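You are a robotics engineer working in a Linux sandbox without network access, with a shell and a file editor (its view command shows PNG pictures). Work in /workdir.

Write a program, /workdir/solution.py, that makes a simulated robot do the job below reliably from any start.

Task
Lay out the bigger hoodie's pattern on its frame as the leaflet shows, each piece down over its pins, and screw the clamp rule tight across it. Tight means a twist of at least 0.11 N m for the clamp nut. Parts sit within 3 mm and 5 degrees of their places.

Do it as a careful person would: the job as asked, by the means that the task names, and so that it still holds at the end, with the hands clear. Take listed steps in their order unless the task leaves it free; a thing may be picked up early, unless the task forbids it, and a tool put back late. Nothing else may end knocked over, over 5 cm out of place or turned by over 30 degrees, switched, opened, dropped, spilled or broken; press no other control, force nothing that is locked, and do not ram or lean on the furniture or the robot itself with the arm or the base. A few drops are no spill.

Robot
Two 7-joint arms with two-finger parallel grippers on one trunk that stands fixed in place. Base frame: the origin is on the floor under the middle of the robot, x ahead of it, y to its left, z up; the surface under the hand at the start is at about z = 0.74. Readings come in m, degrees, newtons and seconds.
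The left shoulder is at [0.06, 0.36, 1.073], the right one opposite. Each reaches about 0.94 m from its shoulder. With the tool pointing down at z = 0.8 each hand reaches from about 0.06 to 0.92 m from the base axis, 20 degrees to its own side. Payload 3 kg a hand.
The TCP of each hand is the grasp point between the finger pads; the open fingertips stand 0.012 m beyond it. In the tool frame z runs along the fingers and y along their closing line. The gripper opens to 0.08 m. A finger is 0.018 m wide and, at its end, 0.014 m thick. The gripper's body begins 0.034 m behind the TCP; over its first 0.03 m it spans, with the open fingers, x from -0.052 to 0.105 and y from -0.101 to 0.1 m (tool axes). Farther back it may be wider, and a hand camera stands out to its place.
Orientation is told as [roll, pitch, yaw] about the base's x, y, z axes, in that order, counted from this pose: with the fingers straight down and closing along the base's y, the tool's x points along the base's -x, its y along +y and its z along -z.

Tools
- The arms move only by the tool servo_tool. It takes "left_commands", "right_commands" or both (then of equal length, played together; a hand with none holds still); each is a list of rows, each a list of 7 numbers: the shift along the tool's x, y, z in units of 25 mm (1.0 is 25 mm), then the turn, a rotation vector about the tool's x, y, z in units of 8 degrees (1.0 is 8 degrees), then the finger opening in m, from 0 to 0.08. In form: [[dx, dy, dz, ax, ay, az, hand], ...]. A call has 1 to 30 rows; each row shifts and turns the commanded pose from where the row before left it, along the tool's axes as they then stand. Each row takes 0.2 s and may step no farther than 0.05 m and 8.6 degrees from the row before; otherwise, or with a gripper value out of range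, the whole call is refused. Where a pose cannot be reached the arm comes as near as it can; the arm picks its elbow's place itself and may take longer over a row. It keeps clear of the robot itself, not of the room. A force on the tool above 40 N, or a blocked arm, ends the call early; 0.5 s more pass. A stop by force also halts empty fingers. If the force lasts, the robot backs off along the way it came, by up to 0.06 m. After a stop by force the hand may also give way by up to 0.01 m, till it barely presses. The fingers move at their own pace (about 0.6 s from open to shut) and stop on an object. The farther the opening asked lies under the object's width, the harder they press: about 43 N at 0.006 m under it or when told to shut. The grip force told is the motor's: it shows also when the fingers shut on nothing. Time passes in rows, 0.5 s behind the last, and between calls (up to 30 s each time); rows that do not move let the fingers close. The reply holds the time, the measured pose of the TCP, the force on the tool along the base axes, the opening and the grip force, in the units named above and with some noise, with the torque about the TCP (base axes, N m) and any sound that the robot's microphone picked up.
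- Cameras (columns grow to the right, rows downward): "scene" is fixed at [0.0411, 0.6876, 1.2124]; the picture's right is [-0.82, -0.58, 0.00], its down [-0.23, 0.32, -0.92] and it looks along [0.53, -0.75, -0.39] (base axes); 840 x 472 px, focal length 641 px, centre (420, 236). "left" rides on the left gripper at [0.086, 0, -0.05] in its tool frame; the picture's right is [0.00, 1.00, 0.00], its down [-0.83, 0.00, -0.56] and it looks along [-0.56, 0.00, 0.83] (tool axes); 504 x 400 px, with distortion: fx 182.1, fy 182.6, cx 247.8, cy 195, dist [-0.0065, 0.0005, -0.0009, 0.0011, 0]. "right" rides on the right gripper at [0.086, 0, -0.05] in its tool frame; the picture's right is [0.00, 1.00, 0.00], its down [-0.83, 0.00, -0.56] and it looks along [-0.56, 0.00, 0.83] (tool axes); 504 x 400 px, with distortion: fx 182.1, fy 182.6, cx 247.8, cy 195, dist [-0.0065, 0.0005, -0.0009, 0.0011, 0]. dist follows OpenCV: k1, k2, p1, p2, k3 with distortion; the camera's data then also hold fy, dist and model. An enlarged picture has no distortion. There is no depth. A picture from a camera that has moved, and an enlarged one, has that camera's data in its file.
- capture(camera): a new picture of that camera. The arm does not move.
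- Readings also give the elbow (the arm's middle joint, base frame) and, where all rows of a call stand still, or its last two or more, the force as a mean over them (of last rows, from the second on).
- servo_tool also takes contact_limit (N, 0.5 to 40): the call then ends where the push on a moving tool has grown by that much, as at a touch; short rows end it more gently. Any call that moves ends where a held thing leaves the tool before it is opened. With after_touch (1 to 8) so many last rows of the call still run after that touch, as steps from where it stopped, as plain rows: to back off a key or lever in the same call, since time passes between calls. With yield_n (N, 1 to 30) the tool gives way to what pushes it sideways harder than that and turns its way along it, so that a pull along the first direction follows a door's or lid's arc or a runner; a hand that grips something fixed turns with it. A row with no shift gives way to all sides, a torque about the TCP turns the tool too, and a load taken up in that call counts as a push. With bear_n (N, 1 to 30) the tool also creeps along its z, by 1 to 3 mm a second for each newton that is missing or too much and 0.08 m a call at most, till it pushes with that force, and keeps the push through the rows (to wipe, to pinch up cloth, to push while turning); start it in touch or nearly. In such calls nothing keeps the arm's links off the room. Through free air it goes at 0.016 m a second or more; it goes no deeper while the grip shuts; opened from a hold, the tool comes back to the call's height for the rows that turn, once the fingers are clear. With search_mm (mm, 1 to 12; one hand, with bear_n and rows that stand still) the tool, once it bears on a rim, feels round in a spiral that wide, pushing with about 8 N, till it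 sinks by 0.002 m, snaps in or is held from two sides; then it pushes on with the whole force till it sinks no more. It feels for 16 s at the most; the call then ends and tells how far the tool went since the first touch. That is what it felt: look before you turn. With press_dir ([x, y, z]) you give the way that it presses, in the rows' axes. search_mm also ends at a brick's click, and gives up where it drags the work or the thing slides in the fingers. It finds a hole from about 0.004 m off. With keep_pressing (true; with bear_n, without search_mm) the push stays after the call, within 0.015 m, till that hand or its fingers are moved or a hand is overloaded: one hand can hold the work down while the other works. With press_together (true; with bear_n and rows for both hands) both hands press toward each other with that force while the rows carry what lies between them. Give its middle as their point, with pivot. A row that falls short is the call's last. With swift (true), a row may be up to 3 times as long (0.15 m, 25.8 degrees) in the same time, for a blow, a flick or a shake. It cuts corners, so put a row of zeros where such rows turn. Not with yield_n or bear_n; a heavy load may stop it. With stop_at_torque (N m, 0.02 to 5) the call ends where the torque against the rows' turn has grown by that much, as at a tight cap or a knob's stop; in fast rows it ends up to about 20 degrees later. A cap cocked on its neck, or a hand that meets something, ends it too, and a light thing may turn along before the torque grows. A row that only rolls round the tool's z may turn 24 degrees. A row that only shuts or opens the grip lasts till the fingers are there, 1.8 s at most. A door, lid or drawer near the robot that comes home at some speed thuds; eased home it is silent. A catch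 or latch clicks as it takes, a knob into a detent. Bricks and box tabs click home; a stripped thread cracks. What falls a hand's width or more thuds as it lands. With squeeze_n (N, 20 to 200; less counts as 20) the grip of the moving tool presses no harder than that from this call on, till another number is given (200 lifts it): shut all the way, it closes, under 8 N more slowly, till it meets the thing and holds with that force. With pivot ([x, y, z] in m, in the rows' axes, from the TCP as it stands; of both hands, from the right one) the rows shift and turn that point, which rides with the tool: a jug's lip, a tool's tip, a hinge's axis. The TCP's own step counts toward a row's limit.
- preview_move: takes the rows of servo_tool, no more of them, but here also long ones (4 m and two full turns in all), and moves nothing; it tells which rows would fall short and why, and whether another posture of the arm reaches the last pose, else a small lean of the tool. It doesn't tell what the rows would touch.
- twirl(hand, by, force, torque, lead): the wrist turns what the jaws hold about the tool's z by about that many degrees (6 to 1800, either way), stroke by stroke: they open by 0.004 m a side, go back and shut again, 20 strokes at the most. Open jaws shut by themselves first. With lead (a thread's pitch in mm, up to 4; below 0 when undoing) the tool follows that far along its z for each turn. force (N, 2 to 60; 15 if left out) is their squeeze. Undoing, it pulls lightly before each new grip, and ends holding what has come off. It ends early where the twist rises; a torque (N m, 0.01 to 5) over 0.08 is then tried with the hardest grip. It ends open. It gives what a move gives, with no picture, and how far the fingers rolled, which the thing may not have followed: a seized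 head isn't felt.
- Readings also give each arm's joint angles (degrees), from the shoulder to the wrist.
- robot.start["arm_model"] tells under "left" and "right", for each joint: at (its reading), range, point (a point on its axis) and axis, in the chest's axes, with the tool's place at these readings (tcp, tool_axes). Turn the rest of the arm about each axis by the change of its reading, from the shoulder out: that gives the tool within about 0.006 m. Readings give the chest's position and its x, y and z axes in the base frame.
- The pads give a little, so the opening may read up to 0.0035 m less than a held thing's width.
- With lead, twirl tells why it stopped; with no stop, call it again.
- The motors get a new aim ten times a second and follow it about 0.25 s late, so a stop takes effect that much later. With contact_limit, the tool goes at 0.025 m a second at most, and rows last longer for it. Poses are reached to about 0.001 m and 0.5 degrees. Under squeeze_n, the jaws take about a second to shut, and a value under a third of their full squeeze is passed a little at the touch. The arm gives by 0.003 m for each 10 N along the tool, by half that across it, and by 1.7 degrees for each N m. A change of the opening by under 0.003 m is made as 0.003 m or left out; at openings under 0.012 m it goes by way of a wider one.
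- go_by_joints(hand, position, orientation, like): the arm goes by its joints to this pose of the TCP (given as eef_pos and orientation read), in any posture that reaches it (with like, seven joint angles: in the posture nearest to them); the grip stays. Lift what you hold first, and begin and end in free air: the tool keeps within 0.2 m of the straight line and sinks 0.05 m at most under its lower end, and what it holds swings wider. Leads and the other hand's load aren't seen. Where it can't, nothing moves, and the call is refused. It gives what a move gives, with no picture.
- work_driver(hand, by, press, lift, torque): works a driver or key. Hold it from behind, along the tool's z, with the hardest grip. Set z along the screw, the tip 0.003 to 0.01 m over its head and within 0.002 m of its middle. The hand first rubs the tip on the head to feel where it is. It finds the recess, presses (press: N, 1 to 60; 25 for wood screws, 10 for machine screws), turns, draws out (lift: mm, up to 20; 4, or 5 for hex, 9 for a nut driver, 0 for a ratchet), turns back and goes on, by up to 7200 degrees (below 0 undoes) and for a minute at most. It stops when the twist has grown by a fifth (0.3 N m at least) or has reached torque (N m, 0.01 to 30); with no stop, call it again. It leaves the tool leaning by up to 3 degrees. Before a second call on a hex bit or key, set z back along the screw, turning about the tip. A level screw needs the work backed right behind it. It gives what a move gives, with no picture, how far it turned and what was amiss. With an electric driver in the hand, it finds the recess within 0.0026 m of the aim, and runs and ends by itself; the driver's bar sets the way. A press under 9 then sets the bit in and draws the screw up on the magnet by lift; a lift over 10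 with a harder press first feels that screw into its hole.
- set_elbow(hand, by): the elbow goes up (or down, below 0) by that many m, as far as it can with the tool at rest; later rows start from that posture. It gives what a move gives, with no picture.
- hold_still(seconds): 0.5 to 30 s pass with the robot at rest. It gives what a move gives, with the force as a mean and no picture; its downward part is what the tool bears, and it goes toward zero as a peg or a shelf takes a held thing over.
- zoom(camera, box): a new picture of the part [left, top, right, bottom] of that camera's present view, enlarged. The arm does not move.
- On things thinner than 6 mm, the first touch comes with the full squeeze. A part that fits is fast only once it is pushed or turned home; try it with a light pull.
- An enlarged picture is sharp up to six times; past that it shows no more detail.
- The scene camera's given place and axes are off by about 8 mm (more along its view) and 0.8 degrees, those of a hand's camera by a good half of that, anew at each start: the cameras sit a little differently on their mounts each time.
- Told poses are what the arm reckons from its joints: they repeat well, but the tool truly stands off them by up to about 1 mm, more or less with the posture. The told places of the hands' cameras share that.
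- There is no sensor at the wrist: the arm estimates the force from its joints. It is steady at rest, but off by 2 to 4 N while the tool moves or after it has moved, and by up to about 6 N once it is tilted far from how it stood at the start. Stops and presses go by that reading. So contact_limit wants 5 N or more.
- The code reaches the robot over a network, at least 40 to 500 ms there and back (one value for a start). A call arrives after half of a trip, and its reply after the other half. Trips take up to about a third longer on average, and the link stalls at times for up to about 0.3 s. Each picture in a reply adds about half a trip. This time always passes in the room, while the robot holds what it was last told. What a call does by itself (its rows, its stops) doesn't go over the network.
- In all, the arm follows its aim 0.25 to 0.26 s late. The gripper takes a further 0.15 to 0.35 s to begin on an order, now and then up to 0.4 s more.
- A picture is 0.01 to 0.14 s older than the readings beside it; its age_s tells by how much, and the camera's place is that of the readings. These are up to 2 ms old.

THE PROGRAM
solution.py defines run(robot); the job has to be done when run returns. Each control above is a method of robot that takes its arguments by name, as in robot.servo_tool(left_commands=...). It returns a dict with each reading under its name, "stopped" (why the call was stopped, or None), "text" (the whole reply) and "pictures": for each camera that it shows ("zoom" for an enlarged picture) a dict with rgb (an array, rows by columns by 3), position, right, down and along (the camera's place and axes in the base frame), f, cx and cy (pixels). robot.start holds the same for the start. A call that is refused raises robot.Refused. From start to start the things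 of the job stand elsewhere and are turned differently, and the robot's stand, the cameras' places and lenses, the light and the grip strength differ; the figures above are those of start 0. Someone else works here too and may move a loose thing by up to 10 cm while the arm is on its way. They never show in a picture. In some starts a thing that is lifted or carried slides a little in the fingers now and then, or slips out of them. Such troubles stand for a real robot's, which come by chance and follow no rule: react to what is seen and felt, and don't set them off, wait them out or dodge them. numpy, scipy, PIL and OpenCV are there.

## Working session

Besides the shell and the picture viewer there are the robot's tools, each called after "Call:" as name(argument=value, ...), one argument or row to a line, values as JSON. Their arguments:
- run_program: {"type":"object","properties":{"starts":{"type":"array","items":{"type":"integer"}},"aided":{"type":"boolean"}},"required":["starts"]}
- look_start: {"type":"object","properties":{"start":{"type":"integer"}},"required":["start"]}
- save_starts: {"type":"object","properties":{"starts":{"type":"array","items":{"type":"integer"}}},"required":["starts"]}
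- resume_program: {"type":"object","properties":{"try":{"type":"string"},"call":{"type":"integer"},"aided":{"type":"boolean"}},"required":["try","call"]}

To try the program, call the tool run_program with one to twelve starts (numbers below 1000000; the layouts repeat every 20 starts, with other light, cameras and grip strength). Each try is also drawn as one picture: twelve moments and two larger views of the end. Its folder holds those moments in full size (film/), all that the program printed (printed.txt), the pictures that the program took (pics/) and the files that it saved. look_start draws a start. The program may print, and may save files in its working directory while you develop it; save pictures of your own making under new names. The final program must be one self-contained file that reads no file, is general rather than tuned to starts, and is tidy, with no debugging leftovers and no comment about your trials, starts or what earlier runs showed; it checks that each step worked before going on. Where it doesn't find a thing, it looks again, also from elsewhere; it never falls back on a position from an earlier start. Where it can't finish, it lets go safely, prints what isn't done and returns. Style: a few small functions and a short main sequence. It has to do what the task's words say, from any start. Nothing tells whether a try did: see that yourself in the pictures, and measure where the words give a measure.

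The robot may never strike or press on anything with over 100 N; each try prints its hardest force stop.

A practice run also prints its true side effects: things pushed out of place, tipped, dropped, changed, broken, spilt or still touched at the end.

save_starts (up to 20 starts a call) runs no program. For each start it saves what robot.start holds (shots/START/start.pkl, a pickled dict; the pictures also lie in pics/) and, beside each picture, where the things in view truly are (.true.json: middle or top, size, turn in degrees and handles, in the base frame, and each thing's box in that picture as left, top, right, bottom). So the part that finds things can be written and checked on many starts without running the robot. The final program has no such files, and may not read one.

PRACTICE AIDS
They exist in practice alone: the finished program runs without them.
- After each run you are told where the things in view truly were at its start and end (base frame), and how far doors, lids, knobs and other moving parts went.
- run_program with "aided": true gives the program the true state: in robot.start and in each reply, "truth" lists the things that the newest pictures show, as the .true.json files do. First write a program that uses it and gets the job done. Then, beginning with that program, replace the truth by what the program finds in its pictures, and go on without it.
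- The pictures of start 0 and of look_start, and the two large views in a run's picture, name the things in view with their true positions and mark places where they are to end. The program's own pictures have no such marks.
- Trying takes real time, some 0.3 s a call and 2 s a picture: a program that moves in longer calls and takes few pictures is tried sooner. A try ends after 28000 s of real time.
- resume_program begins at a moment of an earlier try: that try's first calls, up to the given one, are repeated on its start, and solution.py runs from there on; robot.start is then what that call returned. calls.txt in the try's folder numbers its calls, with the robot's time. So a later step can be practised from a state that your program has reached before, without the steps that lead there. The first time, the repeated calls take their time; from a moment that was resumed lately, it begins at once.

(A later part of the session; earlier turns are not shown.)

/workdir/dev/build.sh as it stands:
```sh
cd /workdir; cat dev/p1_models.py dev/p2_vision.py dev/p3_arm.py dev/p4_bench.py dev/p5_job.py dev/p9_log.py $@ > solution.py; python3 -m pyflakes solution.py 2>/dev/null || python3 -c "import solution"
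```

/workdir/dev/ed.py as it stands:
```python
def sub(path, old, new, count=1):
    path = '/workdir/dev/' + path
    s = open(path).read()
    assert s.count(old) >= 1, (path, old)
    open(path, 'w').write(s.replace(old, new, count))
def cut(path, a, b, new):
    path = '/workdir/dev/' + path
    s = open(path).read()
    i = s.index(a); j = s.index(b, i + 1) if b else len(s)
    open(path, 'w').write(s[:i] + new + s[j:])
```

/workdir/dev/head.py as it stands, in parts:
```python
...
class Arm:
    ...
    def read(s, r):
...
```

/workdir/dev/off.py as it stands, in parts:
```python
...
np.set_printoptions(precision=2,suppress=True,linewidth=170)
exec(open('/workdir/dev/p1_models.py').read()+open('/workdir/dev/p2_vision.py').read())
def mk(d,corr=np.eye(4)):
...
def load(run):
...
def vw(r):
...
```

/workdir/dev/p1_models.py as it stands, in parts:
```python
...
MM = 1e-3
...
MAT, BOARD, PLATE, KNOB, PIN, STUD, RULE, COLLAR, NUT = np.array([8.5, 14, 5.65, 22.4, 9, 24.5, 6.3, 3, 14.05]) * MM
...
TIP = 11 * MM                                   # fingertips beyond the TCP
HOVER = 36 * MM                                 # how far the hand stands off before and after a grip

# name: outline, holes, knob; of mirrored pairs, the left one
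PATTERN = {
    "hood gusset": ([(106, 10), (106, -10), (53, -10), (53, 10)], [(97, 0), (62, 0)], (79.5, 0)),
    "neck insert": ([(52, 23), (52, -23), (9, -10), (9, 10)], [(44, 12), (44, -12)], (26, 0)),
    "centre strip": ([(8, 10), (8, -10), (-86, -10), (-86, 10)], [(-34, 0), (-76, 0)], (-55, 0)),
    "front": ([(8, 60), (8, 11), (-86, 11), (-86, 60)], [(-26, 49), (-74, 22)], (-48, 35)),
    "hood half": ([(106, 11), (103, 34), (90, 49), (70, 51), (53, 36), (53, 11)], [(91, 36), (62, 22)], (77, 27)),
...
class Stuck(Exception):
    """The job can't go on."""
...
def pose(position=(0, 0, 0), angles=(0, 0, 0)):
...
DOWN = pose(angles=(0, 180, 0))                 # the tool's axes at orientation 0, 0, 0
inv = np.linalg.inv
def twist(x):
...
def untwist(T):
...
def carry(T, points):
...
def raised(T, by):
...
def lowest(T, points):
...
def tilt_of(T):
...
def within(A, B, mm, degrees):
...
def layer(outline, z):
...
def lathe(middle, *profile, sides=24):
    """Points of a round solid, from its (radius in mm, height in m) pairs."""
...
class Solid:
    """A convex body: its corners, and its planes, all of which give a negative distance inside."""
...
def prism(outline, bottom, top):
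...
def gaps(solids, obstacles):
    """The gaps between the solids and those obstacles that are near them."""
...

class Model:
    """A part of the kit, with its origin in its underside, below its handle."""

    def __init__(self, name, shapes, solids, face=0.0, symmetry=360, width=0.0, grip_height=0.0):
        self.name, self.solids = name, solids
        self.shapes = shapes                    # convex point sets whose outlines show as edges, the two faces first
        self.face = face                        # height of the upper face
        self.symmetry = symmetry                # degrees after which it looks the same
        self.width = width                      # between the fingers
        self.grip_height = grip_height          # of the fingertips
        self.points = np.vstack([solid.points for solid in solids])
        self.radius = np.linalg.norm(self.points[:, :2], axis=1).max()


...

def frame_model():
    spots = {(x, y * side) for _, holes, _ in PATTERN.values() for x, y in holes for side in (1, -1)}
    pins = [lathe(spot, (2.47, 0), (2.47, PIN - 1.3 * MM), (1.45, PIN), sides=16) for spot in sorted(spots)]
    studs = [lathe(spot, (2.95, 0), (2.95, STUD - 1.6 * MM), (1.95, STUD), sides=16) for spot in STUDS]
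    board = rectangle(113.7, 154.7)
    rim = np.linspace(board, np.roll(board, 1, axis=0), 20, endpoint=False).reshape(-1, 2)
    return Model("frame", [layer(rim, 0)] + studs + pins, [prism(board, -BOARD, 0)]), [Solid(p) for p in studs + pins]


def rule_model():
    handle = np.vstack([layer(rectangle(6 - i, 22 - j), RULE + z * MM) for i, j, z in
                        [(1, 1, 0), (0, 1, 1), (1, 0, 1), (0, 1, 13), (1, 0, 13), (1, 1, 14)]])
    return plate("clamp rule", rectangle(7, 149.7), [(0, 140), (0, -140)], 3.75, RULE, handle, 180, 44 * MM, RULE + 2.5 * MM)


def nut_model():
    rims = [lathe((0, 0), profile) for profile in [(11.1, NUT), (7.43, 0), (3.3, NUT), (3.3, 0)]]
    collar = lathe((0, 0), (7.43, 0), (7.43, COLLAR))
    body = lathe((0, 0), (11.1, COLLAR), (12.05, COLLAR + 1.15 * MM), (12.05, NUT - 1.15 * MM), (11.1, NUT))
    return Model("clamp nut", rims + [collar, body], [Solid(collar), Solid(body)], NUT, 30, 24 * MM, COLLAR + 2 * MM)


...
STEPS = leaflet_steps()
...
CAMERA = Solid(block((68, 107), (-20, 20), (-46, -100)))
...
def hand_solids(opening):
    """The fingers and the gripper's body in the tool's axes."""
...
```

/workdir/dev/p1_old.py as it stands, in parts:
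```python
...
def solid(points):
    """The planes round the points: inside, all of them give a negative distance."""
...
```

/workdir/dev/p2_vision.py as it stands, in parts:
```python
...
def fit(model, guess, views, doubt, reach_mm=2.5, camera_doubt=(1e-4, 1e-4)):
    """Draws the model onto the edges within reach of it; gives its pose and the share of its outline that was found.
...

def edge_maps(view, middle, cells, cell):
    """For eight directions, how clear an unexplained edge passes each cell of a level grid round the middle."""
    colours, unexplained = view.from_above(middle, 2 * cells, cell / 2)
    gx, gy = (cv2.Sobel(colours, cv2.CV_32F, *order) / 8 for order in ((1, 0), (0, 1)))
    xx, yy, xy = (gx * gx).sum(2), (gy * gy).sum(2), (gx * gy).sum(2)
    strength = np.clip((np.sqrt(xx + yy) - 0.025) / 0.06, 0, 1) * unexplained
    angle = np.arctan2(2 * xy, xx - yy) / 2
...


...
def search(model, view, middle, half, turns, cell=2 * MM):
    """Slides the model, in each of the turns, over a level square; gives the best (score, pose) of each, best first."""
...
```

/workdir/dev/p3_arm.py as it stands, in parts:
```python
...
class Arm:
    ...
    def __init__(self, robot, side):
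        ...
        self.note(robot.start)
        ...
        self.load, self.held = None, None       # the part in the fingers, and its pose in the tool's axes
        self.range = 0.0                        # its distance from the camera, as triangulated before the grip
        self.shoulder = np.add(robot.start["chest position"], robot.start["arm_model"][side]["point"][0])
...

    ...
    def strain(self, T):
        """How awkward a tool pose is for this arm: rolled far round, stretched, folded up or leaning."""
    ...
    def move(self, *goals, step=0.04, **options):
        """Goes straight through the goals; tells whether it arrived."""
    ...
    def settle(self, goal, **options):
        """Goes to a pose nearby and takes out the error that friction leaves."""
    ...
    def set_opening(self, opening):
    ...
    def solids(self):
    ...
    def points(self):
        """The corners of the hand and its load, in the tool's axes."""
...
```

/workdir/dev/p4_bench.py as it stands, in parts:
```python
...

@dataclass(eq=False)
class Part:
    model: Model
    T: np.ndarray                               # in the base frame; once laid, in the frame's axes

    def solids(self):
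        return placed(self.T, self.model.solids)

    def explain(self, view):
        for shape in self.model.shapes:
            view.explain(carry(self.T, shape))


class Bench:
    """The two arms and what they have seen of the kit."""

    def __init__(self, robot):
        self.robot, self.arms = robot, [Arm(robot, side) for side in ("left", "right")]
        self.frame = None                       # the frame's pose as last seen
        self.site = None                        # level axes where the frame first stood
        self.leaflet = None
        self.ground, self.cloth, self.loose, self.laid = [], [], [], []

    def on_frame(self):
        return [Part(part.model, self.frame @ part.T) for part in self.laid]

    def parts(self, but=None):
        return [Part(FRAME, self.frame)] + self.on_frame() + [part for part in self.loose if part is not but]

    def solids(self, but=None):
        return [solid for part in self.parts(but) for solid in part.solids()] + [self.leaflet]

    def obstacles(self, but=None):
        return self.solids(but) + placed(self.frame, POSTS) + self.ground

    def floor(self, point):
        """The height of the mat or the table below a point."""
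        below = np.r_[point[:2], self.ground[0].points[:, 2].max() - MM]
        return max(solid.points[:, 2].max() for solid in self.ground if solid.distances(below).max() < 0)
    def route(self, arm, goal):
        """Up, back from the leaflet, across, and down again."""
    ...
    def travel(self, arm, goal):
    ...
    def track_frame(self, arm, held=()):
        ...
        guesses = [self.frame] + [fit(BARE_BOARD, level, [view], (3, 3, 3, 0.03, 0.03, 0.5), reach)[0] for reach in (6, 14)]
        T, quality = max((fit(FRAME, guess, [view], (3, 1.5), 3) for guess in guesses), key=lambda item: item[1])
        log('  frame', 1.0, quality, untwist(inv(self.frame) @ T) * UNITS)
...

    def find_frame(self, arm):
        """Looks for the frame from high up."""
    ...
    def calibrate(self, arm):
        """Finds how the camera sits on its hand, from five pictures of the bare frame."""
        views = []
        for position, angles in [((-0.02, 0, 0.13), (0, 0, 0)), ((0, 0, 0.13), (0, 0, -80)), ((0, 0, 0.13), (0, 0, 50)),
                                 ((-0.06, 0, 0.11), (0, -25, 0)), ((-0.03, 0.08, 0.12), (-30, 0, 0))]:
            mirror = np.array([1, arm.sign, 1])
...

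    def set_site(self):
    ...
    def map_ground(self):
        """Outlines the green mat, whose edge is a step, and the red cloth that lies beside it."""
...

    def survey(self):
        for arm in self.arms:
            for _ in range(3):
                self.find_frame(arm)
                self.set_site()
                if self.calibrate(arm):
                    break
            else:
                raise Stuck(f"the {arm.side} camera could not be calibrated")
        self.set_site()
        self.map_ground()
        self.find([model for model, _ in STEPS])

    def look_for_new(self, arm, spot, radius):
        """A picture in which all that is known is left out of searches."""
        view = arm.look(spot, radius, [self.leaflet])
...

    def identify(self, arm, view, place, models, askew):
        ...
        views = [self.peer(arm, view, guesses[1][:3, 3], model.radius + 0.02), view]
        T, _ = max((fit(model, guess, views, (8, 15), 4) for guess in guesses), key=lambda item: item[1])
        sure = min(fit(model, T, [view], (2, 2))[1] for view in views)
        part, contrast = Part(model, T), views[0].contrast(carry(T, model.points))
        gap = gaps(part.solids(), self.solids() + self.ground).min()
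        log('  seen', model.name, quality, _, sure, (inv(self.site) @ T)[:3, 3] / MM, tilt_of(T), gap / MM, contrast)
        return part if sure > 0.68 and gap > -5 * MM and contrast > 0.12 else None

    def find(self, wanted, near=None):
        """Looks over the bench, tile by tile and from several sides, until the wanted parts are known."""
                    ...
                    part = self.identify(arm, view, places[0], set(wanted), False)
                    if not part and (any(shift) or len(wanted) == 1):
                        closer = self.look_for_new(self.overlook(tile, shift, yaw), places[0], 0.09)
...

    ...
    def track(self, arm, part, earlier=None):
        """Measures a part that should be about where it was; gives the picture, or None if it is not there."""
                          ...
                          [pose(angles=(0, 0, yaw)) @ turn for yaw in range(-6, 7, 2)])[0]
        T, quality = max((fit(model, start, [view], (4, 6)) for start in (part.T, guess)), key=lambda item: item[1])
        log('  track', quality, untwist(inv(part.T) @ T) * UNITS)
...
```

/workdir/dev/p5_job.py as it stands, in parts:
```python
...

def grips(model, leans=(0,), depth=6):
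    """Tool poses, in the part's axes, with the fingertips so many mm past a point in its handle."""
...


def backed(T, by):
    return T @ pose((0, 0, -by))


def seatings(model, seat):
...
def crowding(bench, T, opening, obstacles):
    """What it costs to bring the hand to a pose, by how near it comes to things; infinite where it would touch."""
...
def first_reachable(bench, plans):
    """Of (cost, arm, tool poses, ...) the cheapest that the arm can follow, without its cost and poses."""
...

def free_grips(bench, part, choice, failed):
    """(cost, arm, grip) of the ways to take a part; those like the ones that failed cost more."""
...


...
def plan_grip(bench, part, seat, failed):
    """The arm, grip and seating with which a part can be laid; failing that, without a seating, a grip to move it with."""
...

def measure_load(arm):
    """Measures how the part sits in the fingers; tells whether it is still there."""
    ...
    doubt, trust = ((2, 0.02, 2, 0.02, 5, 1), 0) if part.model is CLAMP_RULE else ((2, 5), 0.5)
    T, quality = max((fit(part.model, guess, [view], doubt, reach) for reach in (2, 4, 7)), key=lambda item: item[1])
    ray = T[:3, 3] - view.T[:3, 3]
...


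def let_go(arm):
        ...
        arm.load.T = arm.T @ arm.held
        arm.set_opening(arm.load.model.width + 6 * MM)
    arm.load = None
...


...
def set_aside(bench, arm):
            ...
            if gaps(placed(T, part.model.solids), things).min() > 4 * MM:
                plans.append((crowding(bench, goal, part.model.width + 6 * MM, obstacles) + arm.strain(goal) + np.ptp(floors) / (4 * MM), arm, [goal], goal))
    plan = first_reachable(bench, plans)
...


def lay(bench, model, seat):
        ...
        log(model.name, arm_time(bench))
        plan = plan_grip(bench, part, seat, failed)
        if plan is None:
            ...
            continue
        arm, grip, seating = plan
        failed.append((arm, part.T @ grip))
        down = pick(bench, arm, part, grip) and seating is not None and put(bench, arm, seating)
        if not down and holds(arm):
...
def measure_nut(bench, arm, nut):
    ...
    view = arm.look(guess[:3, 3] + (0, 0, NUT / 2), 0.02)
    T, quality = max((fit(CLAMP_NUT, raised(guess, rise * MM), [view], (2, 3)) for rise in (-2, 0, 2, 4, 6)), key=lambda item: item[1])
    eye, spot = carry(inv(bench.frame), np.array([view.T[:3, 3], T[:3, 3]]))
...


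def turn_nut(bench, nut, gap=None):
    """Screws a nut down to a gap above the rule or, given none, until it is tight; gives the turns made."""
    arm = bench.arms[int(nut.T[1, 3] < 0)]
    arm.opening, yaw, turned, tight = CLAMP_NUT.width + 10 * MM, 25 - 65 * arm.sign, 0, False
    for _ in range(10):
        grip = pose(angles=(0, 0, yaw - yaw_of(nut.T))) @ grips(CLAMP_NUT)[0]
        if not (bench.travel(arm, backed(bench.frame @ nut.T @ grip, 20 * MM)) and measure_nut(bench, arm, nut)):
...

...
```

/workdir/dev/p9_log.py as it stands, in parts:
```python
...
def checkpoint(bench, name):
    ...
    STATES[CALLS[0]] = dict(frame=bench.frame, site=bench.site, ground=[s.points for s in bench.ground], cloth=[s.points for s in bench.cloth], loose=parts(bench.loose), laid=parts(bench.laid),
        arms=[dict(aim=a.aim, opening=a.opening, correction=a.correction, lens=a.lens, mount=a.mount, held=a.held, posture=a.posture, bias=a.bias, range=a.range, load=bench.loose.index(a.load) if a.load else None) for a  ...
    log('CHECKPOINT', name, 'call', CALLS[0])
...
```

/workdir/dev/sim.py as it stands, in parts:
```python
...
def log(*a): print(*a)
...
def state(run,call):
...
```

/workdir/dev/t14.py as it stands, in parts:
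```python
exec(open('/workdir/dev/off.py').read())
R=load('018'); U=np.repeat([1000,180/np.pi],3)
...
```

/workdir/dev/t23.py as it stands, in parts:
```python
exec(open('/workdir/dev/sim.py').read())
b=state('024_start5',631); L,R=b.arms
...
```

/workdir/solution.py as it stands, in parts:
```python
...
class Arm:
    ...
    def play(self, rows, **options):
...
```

```bash
cd /workdir; python3 - <<'E'
import glob,re,numpy as np
G=[]
for run in sorted(glob.glob('runs/02[245]_*')):
    for l in open(run+'/log.txt'):
        m=re.search(r'seen ([a-z ]+) ([\d.]+) ([\d.]+) ([\d.]+) \[(.*?)\] (\S+) (\S+) (\S+)',l)
        if m and float(m[4])>0.68 and float(m[7])>-5 and float(m[8])>0.12:
            G.append(float(m[7]))
            if G[-1]>2 or G[-1]<-3: print(run[5:],l.strip()[:100])
print(len(G),np.percentile(G,[0,1,50,99,100]))
E
cd dev; cp p1_models.py ../tmp/p1_025.py; cp p5_job.py ../tmp/p5_025.py; cp ../solution.py ../tmp/solution_025.py; python3 - <<'E'
from ed import *
cut('p1_models.py','class Model:','def frame_model','''@dataclass
class Hold:
    """A place where the fingers can shut on a part."""
    T: np.ndarray                               # its middle in the part's axes, with y along the closing line
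    width: float
    step: int                                   # degrees between the closing lines that suit it


class Model:
    """A part of the kit, with its origin in its underside, below its handle."""

    def __init__(self, name, shapes, solids, face=0.0, symmetry=360, holds=()):
        self.name, self.solids = name, solids
        self.shapes = shapes                    # convex point sets whose outlines show as edges, the two faces first
        self.face = face                        # height of the upper face
        self.symmetry = symmetry                # degrees after which it looks the same
        self.holds = holds                      # the handle, then those for when it lies overturned
        self.points = np.vstack([solid.points for solid in solids])
        self.radius = np.linalg.norm(self.points[:, :2], axis=1).max()


def plate(name, outline, holes, bore, thick, handle, *rest):
    faces = [layer(outline, z) for z in (thick, 0)]
    rims = [lathe(hole, (bore, z)) for z in (thick, 0) for hole in holes]
    return Model(name, faces + rims + [handle], [prism(outline, 0, thick), Solid(handle)], thick, *rest)


def piece(name, side):
    outline, holes, _ = ((np.array(v) - PATTERN[name][2]) * (1, side) for v in PATTERN[name])
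    knob = lathe((0, 0), (6.55, PLATE), (6.55, KNOB - 1.2 * MM), (5.85, KNOB))
    symmetry = 180 if name in ("hood gusset", "hem band", "cuff") else 360
    outline = outline - 0.1 * np.sign(outline - outline.mean(0))
    middle, size, yaw = cv2.minAreaRect((outline * MM).astype(np.float32))
    edges = Hold(pose((*middle, PLATE / 2), (0, 0, yaw + 90 * (size[0] < size[1]))), min(size), 180)
    return plate(name, outline, holes, 3.05, PLATE, knob, symmetry, [Hold(pose((0, 0, PIN + 8.5 * MM)), 13 * MM, 10), edges])


''')
sub('p1_models.py','''3.75, RULE, handle, 180, 44 * MM, RULE + 2.5 * MM)''','''3.75, RULE, handle, 180, holds)''')
sub('p1_models.py','''    return plate("clamp rule"''','''    holds = [Hold(pose((0, 0, RULE + 8.5 * MM)), 44 * MM, 180)]
    return plate("clamp rule"''')
sub('p1_models.py','''    return Model("clamp nut", rims + [collar, body], [Solid(collar), Solid(body)], NUT, 30, 24 * MM, COLLAR + 2 * MM)''','''    holds = [Hold(pose((0, 0, COLLAR + z * MM)), 24 * MM, 10) for z in (8, 1.5)]
    return Model("clamp nut", rims + [collar, body], [Solid(collar), Solid(body)], NUT, 30, holds)''')
sub('p2_vision.py','def edge_maps(','''def best_fit(model, guesses, views, doubt, reaches=(2.5,)):
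    return max((fit(model, guess, views, doubt, reach) for guess in guesses for reach in reaches), key=lambda item: item[1])


def either_way_up(model, guesses):
    """The guesses and, for a nut, which then looks much the same, those with its collar on top."""
    return guesses + [guess @ pose((0, 0, COLLAR + NUT), (180, 0, 0)) for guess in guesses if model is CLAMP_NUT]


def edge_maps(''')
sub('p4_bench.py','max((fit(FRAME, guess, [view], (3, 1.5), 3) for guess in guesses), key=lambda item: item[1])','best_fit(FRAME, guesses, [view], (3, 1.5), [3])')
sub('p4_bench.py','max((fit(model, guess, views, (8, 15), 4) for guess in guesses), key=lambda item: item[1])','best_fit(model, either_way_up(model, guesses), views, (8, 15), [4])')
sub('p4_bench.py','max((fit(model, start, [view], (4, 6)) for start in (part.T, guess)), key=lambda item: item[1])','best_fit(model, either_way_up(model, [part.T, guess]), [view], (4, 6))')
sub('p4_bench.py','''        return part if sure > 0.68 and gap > -5 * MM and contrast > 0.12 else None''','''        rests = gaps(part.solids(), self.obstacles() + self.cloth).min() < 8 * MM
        return part if sure > 0.68 and contrast > 0.12 and gap > -5 * MM and rests else None''')
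sub('p4_bench.py','(any(shift) or len(wanted) == 1)','(any(shift) or len(wanted) < 4)')
sub('p3_arm.py','''        self.range = 0.0 ''','''        self.span = 0.0                         # its width where it is held
        self.range = 0.0 ''')
sub('p5_job.py','max((fit(part.model, guess, [view], doubt, reach) for reach in (2, 4, 7)), key=lambda item: item[1])','best_fit(part.model, [guess], [view], doubt, (2, 4, 7))')
sub('p5_job.py','max((fit(CLAMP_NUT, raised(guess, rise * MM), [view], (2, 3)) for rise in (-2, 0, 2, 4, 6)), key=lambda item: item[1])','best_fit(CLAMP_NUT, [raised(guess, rise * MM) for rise in (-2, 0, 2, 4, 6)], [view], (2, 3))')
cut('p5_job.py','def grips(','def backed','''def grips(hold, leans=(0,), depth=6):
    """Tool poses, in the part's axes, with the fingertips so many mm past the middle of a hold."""
    return [hold.T @ pose(angles=(0, lean, yaw)) @ pose((0, 0, TIP - depth * MM)) @ DOWN for lean in leans for yaw in range(0, 360, hold.step)]


''')
cut('p5_job.py','def free_grips(','def measure_load','''def free_grips(bench, part, hold, failed, **options):
    """(cost, arm, grip) of the ways to take a part at a hold; those like the ones that failed cost more."""
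    around = bench.obstacles(but=part) + part.solids()[:-1]
    for grip in grips(hold, **options):
        T = part.T @ grip
        if tilt_of(T @ DOWN) < LEAN and (cost := crowding(bench, T, hold.width + 9 * MM, around)) < 10:
            for arm in bench.arms:
                yield cost + arm.strain(T) + sum(arm is a and within(T, tried, 15, 25) for a, tried in failed), arm, grip


def righted(model, held):
    """The tool's axes in which a held part stands as upright on a floor as the hand allows."""
    turn = Rotation.align_vectors([[0, 0, 1]], [(DOWN @ held)[:3, 2]])[0].as_rotvec()
    hand = np.vstack([solid.points for solid in hand_solids(0.03) + [CAMERA]])
    ways = [twist(np.r_[0, 0, 0, turn * share]) @ DOWN for share in np.linspace(1, 0, 41)]
    return next((T for T in ways if tilt_of(T @ DOWN) < LEAN and lowest(T, hand) > lowest(T @ held, model.points) + 2.5 * MM), DOWN)


def plan_laying(bench, part, seat, failed):
    """The arm, hold, grip and seating with which a part can be laid, or None."""
    hold, others = part.model.holds[0], bench.obstacles(but=part)
    return first_reachable(bench, [
        (cost + crowding(bench, goal, hold.width + 6 * MM, others) + arm.strain(goal), arm, [part.T @ grip, goal], hold, grip, T)
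        for cost, arm, grip in free_grips(bench, part, hold, failed) for T in seatings(part.model, seat) for goal in [bench.frame @ T @ grip]])


def plan_shifting(bench, part, failed):
    """The arm, hold and grip, without a seating, with which a part can be put in a better place and righted, or None."""
    def askew(grip):
        return (tilt_of(righted(part.model, inv(grip)) @ inv(grip)) / 45) ** 2 + tilt_of(grip @ DOWN) / 200

    return first_reachable(bench, [
        (cost + askew(grip) + (6 - depth) / 4, arm, [part.T @ grip], hold, grip, None) for hold in part.model.holds for depth in (6, 4, 2)
        for cost, arm, grip in free_grips(bench, part, hold, failed, leans=range(-170, 181, 10), depth=depth)])


# ---------------------------------------------------------------- handling the parts

def pick(bench, arm, part, hold, grip):
    """Takes a part and lifts it; tells whether it is in the fingers."""
    arm.opening, view = hold.width + 9 * MM, None
    for stand_off, tolerance in [(1.5 * HOVER, 10), (6 * MM, 4)]:
        expected, goal = part.T, backed(part.T @ grip, stand_off)
        if not (arm.move(backed(goal, 15 * MM)) and arm.move(goal, step=4 * MM, contact_limit=12) if view else bench.travel(arm, goal)):
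            return False
        if not ((view := bench.track(arm, part, view)) and within(part.T, expected, tolerance, 10)):
            return False
    arm.settle(part.T @ grip, contact_limit=12)
    if not within(arm.T, part.T @ grip, 1.5, 1.5):
        return False
    arm.load, arm.held, arm.span = part, inv(arm.T) @ part.T, hold.width
    arm.held[1, 3] *= part.model is not CLAMP_RULE
    arm.range = np.linalg.norm((inv(arm.mount @ arm.correction) @ arm.held)[:3, 3])
    arm.set_opening(0)
    log('  width', arm.width / MM, arm.reply[arm.side + '_grip_force'])
    return holds(arm) and arm.move(raised(arm.aim, 15 * MM), step=5 * MM)


def holds(arm):
    return arm.load is not None and 0.7 * arm.span < arm.width < arm.span + 2.5 * MM


''')
sub('p5_job.py','arm.set_opening(arm.load.model.width + 6 * MM)','arm.set_opening(arm.span + 6 * MM)')
sub('p5_job.py','crowding(bench, goal, part.model.width + 6 * MM, obstacles)','crowding(bench, goal, arm.span + 6 * MM, obstacles)')
sub('p5_job.py','plan = plan_grip(bench, part, seat, failed)','plan = plan_laying(bench, part, seat, failed) or plan_shifting(bench, part, failed)')
sub('p5_job.py','arm, grip, seating = plan','arm, hold, grip, seating = plan')
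sub('p5_job.py','pick(bench, arm, part, grip) and','pick(bench, arm, part, hold, grip) and')
sub('p5_job.py','''    arm = bench.arms[int(nut.T[1, 3] < 0)]
    arm.opening, yaw, turned, tight = CLAMP_NUT.width + 10 * MM,''','''    arm, hold = bench.arms[int(nut.T[1, 3] < 0)], CLAMP_NUT.holds[0]
    arm.opening, yaw, turned, tight = hold.width + 10 * MM,''')
sub('p5_job.py','grips(CLAMP_NUT)[0]','grips(hold)[0]')
sub('p1_models.py','''after a grip
''','''after a grip
LEAN = 65                                       # degrees by which the hand may lean
''')
E
cat > t24.py <<'E'
exec(open('/workdir/dev/sim.py').read())
b=state('025_start15',633)
def rests(model):
    H=Solid(model.points); out=[]
    for n in H.planes:
        up=-n[:3]
        if up[2]<0.3 and all(up@u<0.97 for u in out): out.append(up)
    return out
for model in [CLAMP_NUT]+[STEPS[i][0] for i in (0,1,5,7,12)]+[CLAMP_RULE]:
    seen=[]
    for up in rests(model):
        R=twist(np.r_[0,0,0,Rotation.align_vectors([[0,0,1]],[up])[0].as_rotvec()]); t=round(tilt_of(R))
        if any(abs(t-s)<12 for s in seen): continue
        seen.append(t)
        T=b.site@pose((-0.05,-0.26,-BOARD),(0,0,20))@raised(R,-lowest(R,model.points)); part=Part(model,T); b.loose=[part]
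        t0=time.time(); log=lambda *a: globals().__setitem__('LAST',a); p=plan_shifting(b,part,[])
        print(model.name,t, None if p is None else (f'cost {LAST[1]:.1f}', 'hold',[h is p[1] for h in model.holds].index(True), 'tool tilt',round(tilt_of(T@p[2]@DOWN)),'left',round(tilt_of(righted(model,inv(p[2]))@inv(p[2])))), round(time.time()-t0,1))
E
python3 t24.py
```

```text
022_start12 22   seen side panel 0.96 0.70 0.96 [115.1 358.0 -15.8] 10.72 -3.51 0.80
024_start3 20   seen cuff 0.93 0.91 0.91 [148.9 258.7 -17.3] 0.16 -3.34 0.40
024_start3 21   seen hood half 1.00 0.97 0.99 [79.0 228.6 -17.5] 0.13 -3.58 0.68
024_start3 26   seen side panel 0.96 0.91 0.96 [-119.5 235.0 -17.6] 0.35 -3.70 0.91
024_start3 27   seen hood gusset 0.95 0.93 0.95 [-80.2 193.8 -17.6] 0.45 -3.69 0.85
024_start3 28   seen yoke 0.97 0.97 0.97 [0.1 215.3 -17.7] 0.00 -3.67 0.72
024_start3 30   seen sleeve 0.96 0.98 0.95 [-5.8 305.2 -18.0] 0.37 -4.25 0.30
024_start3 33   seen clamp rule 0.99 0.89 0.98 [-179.7 4.3 -16.8] 0.83 -3.08 0.36
024_start3 34   seen hem band 0.92 0.88 0.94 [-145.5 -62.4 -16.4] 0.73 -3.42 0.37
024_start3 36   seen clamp nut 0.88 0.93 0.90 [-178.5 199.2 -17.8] 0.48 -3.82 1.03
024_start3 38   seen front 0.99 0.99 0.99 [-131.8 304.2 -17.0] 0.24 -3.17 0.39
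024_start5 31   seen hem band 0.95 0.89 0.94 [-144.8 -61.1 -15.8] 2.10 -3.06 0.42
025_start15 33   seen hem band 0.98 0.81 0.93 [-144.9 -62.3 -16.3] 1.79 -3.57 0.46
025_start15 42   seen side panel 0.82 0.84 0.86 [-202.8 -224.6 -16.8] 18.10 -4.69 0.61
025_start15 226   seen clamp nut 0.79 0.80 0.80 [-21.3 -366.0 -26.3] 0.66 -3.89 0.48
025_start15 232   seen clamp nut 0.78 0.80 0.73 [-22.6 -364.4 -26.1] 0.55 -3.71 0.53
025_start15 238   seen clamp nut 0.79 0.75 0.76 [-22.3 -364.1 -26.4] 0.59 -3.99 0.53
025_start15 244   seen clamp nut 0.74 0.80 0.72 [-48.8 -420.4 -26.1] 0.19 -3.58 0.61
465 [-4.69   -3.7496 -0.41    1.498   1.78  ]
clamp nut 90 ('cost 1.3', 'hold', 0, 'tool tilt', 20, 'left', 18) 1.8
clamp nut 129 ('cost 3.1', 'hold', 0, 'tool tilt', 19, 'left', 58) 2.4
clamp nut 180 ('cost 7.0', 'hold', 1, 'tool tilt', 30, 'left', 97) 3.4
hood gusset 90 ('cost 0.9', 'hold', 1, 'tool tilt', 20, 'left', 24) 1.2
hood gusset 141 ('cost 2.4', 'hold', 1, 'tool tilt', 31, 'left', 52) 1.2
hood gusset 129 None 1.0
hood gusset 114 None 0.8
hood gusset 180 ('cost 5.2', 'hold', 1, 'tool tilt', 30, 'left', 90) 1.2
neck insert 90 ('cost 1.7', 'hold', 0, 'tool tilt', 10, 'left', 22) 0.9
neck insert 123 None 0.9
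neck insert 180 ('cost 5.2', 'hold', 1, 'tool tilt', 30, 'left', 90) 1.2
neck insert 140 ('cost 2.6', 'hold', 1, 'tool tilt', 31, 'left', 55) 1.2
hood half 90 ('cost 0.9', 'hold', 1, 'tool tilt', 20, 'left', 24) 1.2
hood half 137 ('cost 2.3', 'hold', 1, 'tool tilt', 27, 'left', 52) 1.2
hood half 180 ('cost 5.2', 'hold', 1, 'tool tilt', 30, 'left', 90) 1.2
yoke 90 ('cost 1.4', 'hold', 0, 'tool tilt', 20, 'left', 27) 1.0
yoke 137 None 1.0
yoke 149 ('cost 5.4', 'hold', 1, 'tool tilt', 23, 'left', 80) 1.1
yoke 180 ('cost 5.2', 'hold', 1, 'tool tilt', 30, 'left', 90) 1.2
yoke 123 ('cost 3.6', 'hold', 1, 'tool tilt', 20, 'left', 52) 1.0
cuff 90 ('cost 1.9', 'hold', 0, 'tool tilt', 10, 'left', 24) 0.8
cuff 106 ('cost 2.8', 'hold', 0, 'tool tilt', 16, 'left', 32) 0.7
cuff 120 None 0.9
cuff 132 ('cost 3.4', 'hold', 1, 'tool tilt', 29, 'left', 55) 1.1
cuff 180 ('cost 5.9', 'hold', 1, 'tool tilt', 30, 'left', 98) 1.2
clamp rule 90 None 0.1
clamp rule 135 None 0.1
clamp rule 174 None 0.1
```

```bash
cd /workdir; for r in runs/02[245]_*; do echo -n "${r:5} "; grep calibrated $r/log.txt | sed 's/.*calibrated //; s/\[[0-9.]* [-0-9.]* \([0-9.]*\)\]/\1/' | awk '{printf "q%s z%s %s %s %s | ", $1,$2,$3,$4,$5}'; grep "  down" $r/log.txt | sed 's/.*(\(.*\))/\1/' | awk '{if($3>m)m=$3} END{printf "maxFz %s", m}'; echo; done
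```

```text
022_start12 q0.94 z762.1 [0.9 3.1 1.3 | q0.92 z762.3 [3.9 3.1 5.6 | maxFz 3.20
022_start19 q0.94 z762.4 [1.1 -1.9 -6.2 | q0.93 z763.1 [5.0 1.9 -9.4 | maxFz 3.60
022_start8 q0.95 z762.0 [-4.6 -1.8 -7.0 | q0.94 z762.7 [-1.7 3.6 0.6 | maxFz 5.20
022_start9 q0.96 z761.8 [0.3 -1.8 -8.1 | q0.93 z762.9 [2.5 -4.5 -9.3 | maxFz 3.60
024_start10 q0.95 z761.9 [-2.0 -0.3 3.1 | q0.96 z763.1 [2.8 -4.1 3.1 | maxFz 3.10
024_start2 q0.94 z761.6 [4.8 2.5 -5.5 | q0.95 z763.3 [-2.0 1.4 -3.8 | maxFz 4.90
024_start3 q0.96 z762.3 [-0.8 1.9 -3.2 | q0.86 z765.5 [2.6 2.4 -0.0 | maxFz 4.70
024_start4 q0.95 z762.1 [-2.2 -1.1 -3.5 | q0.94 z763.0 [-4.6 -1.0 10.8 | maxFz 4.20
024_start5 q0.93 z762.2 [-4.4 3.8 -5.4 | q0.94 z763.0 [-6.6 -2.8 -7.8 | maxFz 5.90
024_start6 q0.95 z762.0 [-2.0 0.8 -13.0 | q0.95 z763.0 [-1.9 1.0 1.3 | maxFz 3.60
024_start7 q0.94 z761.9 [-1.7 0.7 8.9 | q0.93 z762.8 [-3.9 -4.1 1.4 | maxFz 6.40
024_start9 q0.97 z761.7 [0.5 -2.1 -8.0 | q0.94 z762.4 [2.2 -5.0 -8.7 | maxFz 5.20
025_start1 q0.94 z762.8 [0.6 4.3 4.7 | q0.94 z762.7 [-4.3 1.4 3.4 | maxFz 6.20
025_start11 q0.95 z762.4 [-9.0 3.4 0.9 | q0.95 z762.4 [-2.1 0.1 2.8 | maxFz 4.70
025_start13 q0.93 z762.2 [0.5 3.2 0.6 | q0.95 z762.4 [-0.2 -1.0 5.7 | maxFz 10.30
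025_start14 q0.94 z762.3 [-4.0 0.9 9.1 | q0.93 z761.1 [7.2 -2.9 4.1 | maxFz 2.80
025_start15 q0.94 z761.8 [-6.7 3.9 5.8 | q0.95 z762.9 [-2.8 -3.2 8.6 | maxFz 8.50
025_start16 q0.96 z761.7 [-2.8 -1.1 0.2 | q0.95 z763.2 [1.7 -1.0 4.3 | maxFz 3.70
025_start17 q0.96 z762.2 [1.4 -1.9 -4.6 | q0.94 z763.0 [1.1 -4.3 -4.1 | maxFz 4.80
025_start18 q0.93 z762.6 [-1.9 1.0 6.1 | q0.95 z762.9 [0.7 -0.7 -5.5 | maxFz 2.90
025_start5 q0.94 z762.2 [-4.2 3.8 -5.4 | q0.94 z763.5 [-6.6 -2.6 -8.1 | maxFz 5.20
025_start7 q0.94 z761.8 [-1.7 0.6 8.9 | q0.94 z763.0 [-3.9 -4.1 1.1 | maxFz 7.50
```

```bash
cd /workdir; cat > dev/t25.py <<'E'
exec(open('/workdir/dev/off.py').read())
for run in ['024_start3','025_start14','025_start15','025_start7']:
    R=load(run); cal=[r for r in R if len(r['ns'])==5 and r['args'][1]==3]
    for g in (cal[:5],cal[5:10]):
        vs=[vw(r) for r in g]; T=g[0]['T']; T0=vs[0].T.copy(); out=[f"{g[0]['q']:.2f} {T[2,3]/MM:.1f}"]
        for reach in (6,3,3,3):
            T,q=fit(FRAME,T,vs,(15,3),reach,(5,1)); out.append(f'{q:.2f} {T[2,3]/MM:.1f}')
        print(run,g[0]['side'],out,untwist(inv(T0)@vs[0].T)*np.repeat([1000,57.3],3))
E
python3 dev/t25.py
```

```text
024_start3 left ['0.96 762.3', '0.96 762.3', '0.96 762.3', '0.96 762.3', '0.95 762.3'] [-0.   -0.03  0.01 -0.01  0.01 -0.01]
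024_start3 right ['0.86 765.5', '0.86 765.5', '0.86 765.5', '0.86 765.5', '0.86 765.5'] [ 0.08  0.04 -0.03  0.   -0.02  0.01]
025_start14 left ['0.94 762.3', '0.94 762.3', '0.94 762.3', '0.94 762.3', '0.94 762.3'] [ 0.04 -0.04 -0.02 -0.01 -0.02  0.03]
025_start14 right ['0.93 761.1', '0.94 761.1', '0.94 761.1', '0.94 761.1', '0.94 761.1'] [-0.07  0.01 -0.02  0.    0.02 -0.03]
025_start15 left ['0.94 761.8', '0.94 761.8', '0.94 761.8', '0.94 761.8', '0.94 761.8'] [-0.02  0.02 -0.    0.01  0.    0.  ]
025_start15 right ['0.95 762.9', '0.95 762.9', '0.94 762.9', '0.95 762.9', '0.95 762.9'] [ 0.   -0.01 -0.   -0.    0.    0.  ]
025_start7 left ['0.94 761.8', '0.94 761.8', '0.94 761.8', '0.94 761.8', '0.94 761.8'] [-0.03 -0.05  0.   -0.01  0.01 -0.02]
025_start7 right ['0.94 763.0', '0.94 763.0', '0.94 763.0', '0.94 763.0', '0.94 763.0'] [ 0.02 -0.01  0.01 -0.   -0.01  0.01]
```

```bash
cd /workdir; cat > dev/t25.py <<'E'
exec(open('/workdir/dev/off.py').read())
for run,k in [('024_start3',5),('025_start14',5),('025_start7',5)]:
    R=load(run); g=[r for r in R if len(r['ns'])==5 and r['args'][1]==3][k:k+5]
    for r in g:
        v=vw(r); T,q=fit(FRAME,r['T'],[v],(5,2),3)
        print(run,round(q,2),untwist(inv(r['T'])@T)*np.repeat([1000,57.3],3),np.round(r['joints']))
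E
python3 dev/t25.py
```

```text
024_start3 0.91 [ 0.04  0.13  0.07 -0.   -0.11 -0.01] [ 12.  17.  16. 125.  -8.  39.  34.]
024_start3 0.92 [-0.    0.11 -0.21  0.02  0.07  0.01] [  1.  21.  27. 121. -14.  41. -43.]
024_start3 0.95 [ 0.08  0.23  0.04 -0.08  0.02  0.02] [ 21.  19.   6. 122.  -3.  40.  80.]
024_start3 0.92 [ 0.25 -0.49  0.1   0.03 -0.31 -0.04] [ 33.  13.  -7. 140. -61.  11.  86.]
024_start3 0.93 [-0.42 -0.3  -0.83  0.04  0.09  0.13] [-49.  25.  64. 139.  17.  24.  -4.]
025_start14 0.96 [ 0.06 -0.08  0.02 -0.01  0.14 -0.01] [ 26.  19.  20. 122. -10.  40.  53.]
025_start14 0.96 [ 0.23  0.04  0.03 -0.06  0.13 -0.01] [ 14.  23.  31. 119. -18.  42. -23.]
025_start14 0.98 [ 0.19 -0.27 -0.01  0.03  0.2   0.  ] [ 35.  20.  10. 120.  -5.  40.  99.]
025_start14 0.95 [-0.25  0.01  0.23  0.18  0.15  0.06] [ 47.  15.   2. 134. -55.  24.  99.]
025_start14 0.99 [-0.08  0.43  0.61 -0.08  0.32  0.05] [-32.  24.  69. 146.  18.   8.  13.]
025_start7 0.92 [-0.03 -0.13  0.07  0.01 -0.1   0.  ] [ 22.  26.  16. 112. -10.  44.  44.]
025_start7 0.94 [ 0.1   0.12 -0.01  0.01  0.08 -0.03] [ 10.  31.  29. 107. -20.  47. -31.]
025_start7 0.97 [0.13 0.01 0.02 0.02 0.12 0.02] [ 31.  27.   6. 108.  -4.  45.  89.]
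025_start7 0.96 [ 0.02 -0.13 -0.03 -0.   -0.06 -0.03] [ 43.  20.  -5. 128. -50.  18.  85.]
025_start7 0.93 [-0.08  0.05  0.04  0.03  0.06  0.05] [-31.  30.  58. 133.   9.  18.  13.]
```

```bash
cd /workdir/dev; python3 - <<'E'
from ed import *
sub('p1_models.py','''    edges = Hold(pose((*middle, PLATE / 2), (0, 0, yaw + 90 * (size[0] < size[1]))), min(size), 180)
    return plate(name, outline, holes, 3.05, PLATE, knob, symmetry, [Hold(pose((0, 0, PIN + 8.5 * MM)), 13 * MM, 10), edges])
''','''    edges = [Hold(pose((*middle, PLATE / 2), (0, 0, yaw + turn)), width, 180) for width, turn in zip(size, (90, 0)) if width < 0.06]
    return plate(name, outline, holes, 3.05, PLATE, knob, symmetry, [Hold(pose((0, 0, PIN + 8.5 * MM)), 13 * MM, 10)] + edges)
''')
sub('p4_bench.py','''        gap = gaps(part.solids(), self.solids() + self.ground).min()
''','''        things, ground, rest = (gaps(part.solids(), solids).min() / MM for solids in (self.solids(), self.ground, self.obstacles() + self.cloth))
''')
sub('p4_bench.py','tilt_of(T), gap / MM, contrast)','tilt_of(T), min(things, ground), contrast, things, rest)')
sub('p4_bench.py','''        rests = gaps(part.solids(), self.obstacles() + self.cloth).min() < 8 * MM
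        return part if sure > 0.68 and contrast > 0.12 and gap > -5 * MM and rests else None''','''        return part if sure > 0.68 and contrast > 0.12 and things > -4.5 and ground > -7 and rest < 8 else None''')
cut('p4_bench.py','    def survey(self):','    def look_for_new','''    def survey(self):
        heights = []
        for arm in self.arms:
            if not any(self.calibrate(arm) for _ in range(3)):
                raise Stuck(f"the {arm.side} camera could not be calibrated")
            heights.append(self.frame[2, 3])
        # A camera's height on its hand is what the pictures tell least well, so the two hands meet halfway.
        for arm, height in zip(self.arms, heights):
            arm.correction = inv(arm.mount) @ raised(arm.mount @ arm.correction, height - np.mean(heights))
        self.frame = raised(self.frame, np.mean(heights) - heights[-1])
        self.set_site()
        self.map_ground()
        self.find([model for model, _ in STEPS])

''')
sub('p4_bench.py','''five pictures of the bare frame."""
''','''five pictures of the bare frame."""
        self.find_frame(arm)
        self.set_site()
''')
sub('t24.py',"T=b.site@pose((-0.05,-0.26,-BOARD),(0,0,20))","T=b.site@(pose((-0.16,0,-BOARD)) if model is CLAMP_RULE else pose((-0.05,-0.26,-BOARD),(0,0,20)))")
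sub('p9_log.py','range=a.range,','range=a.range, span=a.span,')
E
python3 t24.py | grep "None\|rule\|neck\|yoke"
cat > x_drop.py <<'E'


RNG, DROPPED, _put = [], set(), put
def put(bench, arm, seat):
    if not RNG: RNG.append(np.random.default_rng(int(abs(arm.correction[0, 3]) * 1e8)))
    rng, key = RNG[0], len(bench.laid)
    small = arm.load.model.radius < 0.035
    if key not in DROPPED and rng.random() < (0.7 if small else 0.3):
        DROPPED.add(key)
        rows = arm.rows(bench.route(arm, bench.frame @ raised(seat, HOVER) @ inv(arm.held)), 0.04)
        k = int(rng.integers(2, max(len(rows) - 2, 3)))
        rows = [r[:6] + [arm.span + 0.02 if i >= k else 0] for i, r in enumerate((rows + rows[-1:] * 4)[:k + 4])]
        arm.play(rows[:30]); arm.aim = arm.told; arm.opening = arm.span + 0.02
        log('  DROP', arm.load.model.name, carry(inv(bench.site), (arm.T @ arm.held)[:3, 3]) / MM)
        return False
    DROPPED.add(key)
    return _put(bench, arm, seat)
E
cd ..; sh dev/build.sh dev/x_drop.py
```

```text
hood gusset 129 None 1.1
neck insert 90 ('cost 1.1', 'hold', 2, 'tool tilt', 10, 'left', 32) 1.1
neck insert 123 ('cost 1.7', 'hold', 2, 'tool tilt', 33, 'left', 38) 1.1
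neck insert 180 ('cost 5.2', 'hold', 1, 'tool tilt', 30, 'left', 90) 1.4
neck insert 140 ('cost 2.6', 'hold', 1, 'tool tilt', 31, 'left', 55) 1.2
yoke 90 ('cost 1.1', 'hold', 2, 'tool tilt', 10, 'left', 32) 1.2
yoke 137 ('cost 2.4', 'hold', 2, 'tool tilt', 27, 'left', 55) 1.2
yoke 149 ('cost 5.4', 'hold', 1, 'tool tilt', 23, 'left', 80) 1.2
yoke 180 ('cost 5.2', 'hold', 1, 'tool tilt', 30, 'left', 90) 1.4
yoke 123 ('cost 3.6', 'hold', 1, 'tool tilt', 20, 'left', 52) 1.1
clamp rule 90 None 0.1
clamp rule 135 None 0.1
clamp rule 174 None 0.1
```

```bash
cd /workdir/dev; python3 - <<'E'
from ed import *
sub('p1_models.py','holds = [Hold(pose((0, 0, RULE + 8.5 * MM)), 44 * MM, 180)]','holds = [Hold(pose((0, 0, RULE + z * MM)), 44 * MM, 180) for z in (8.5, 12)]')
E
python3 t24.py | grep "rule"; cd ..; sh dev/build.sh dev/x_drop.py
```

```text
clamp rule 90 ('cost 2.2', 'hold', 1, 'tool tilt', 0, 'left', 34) 0.2
clamp rule 135 None 0.2
clamp rule 174 None 0.2
```

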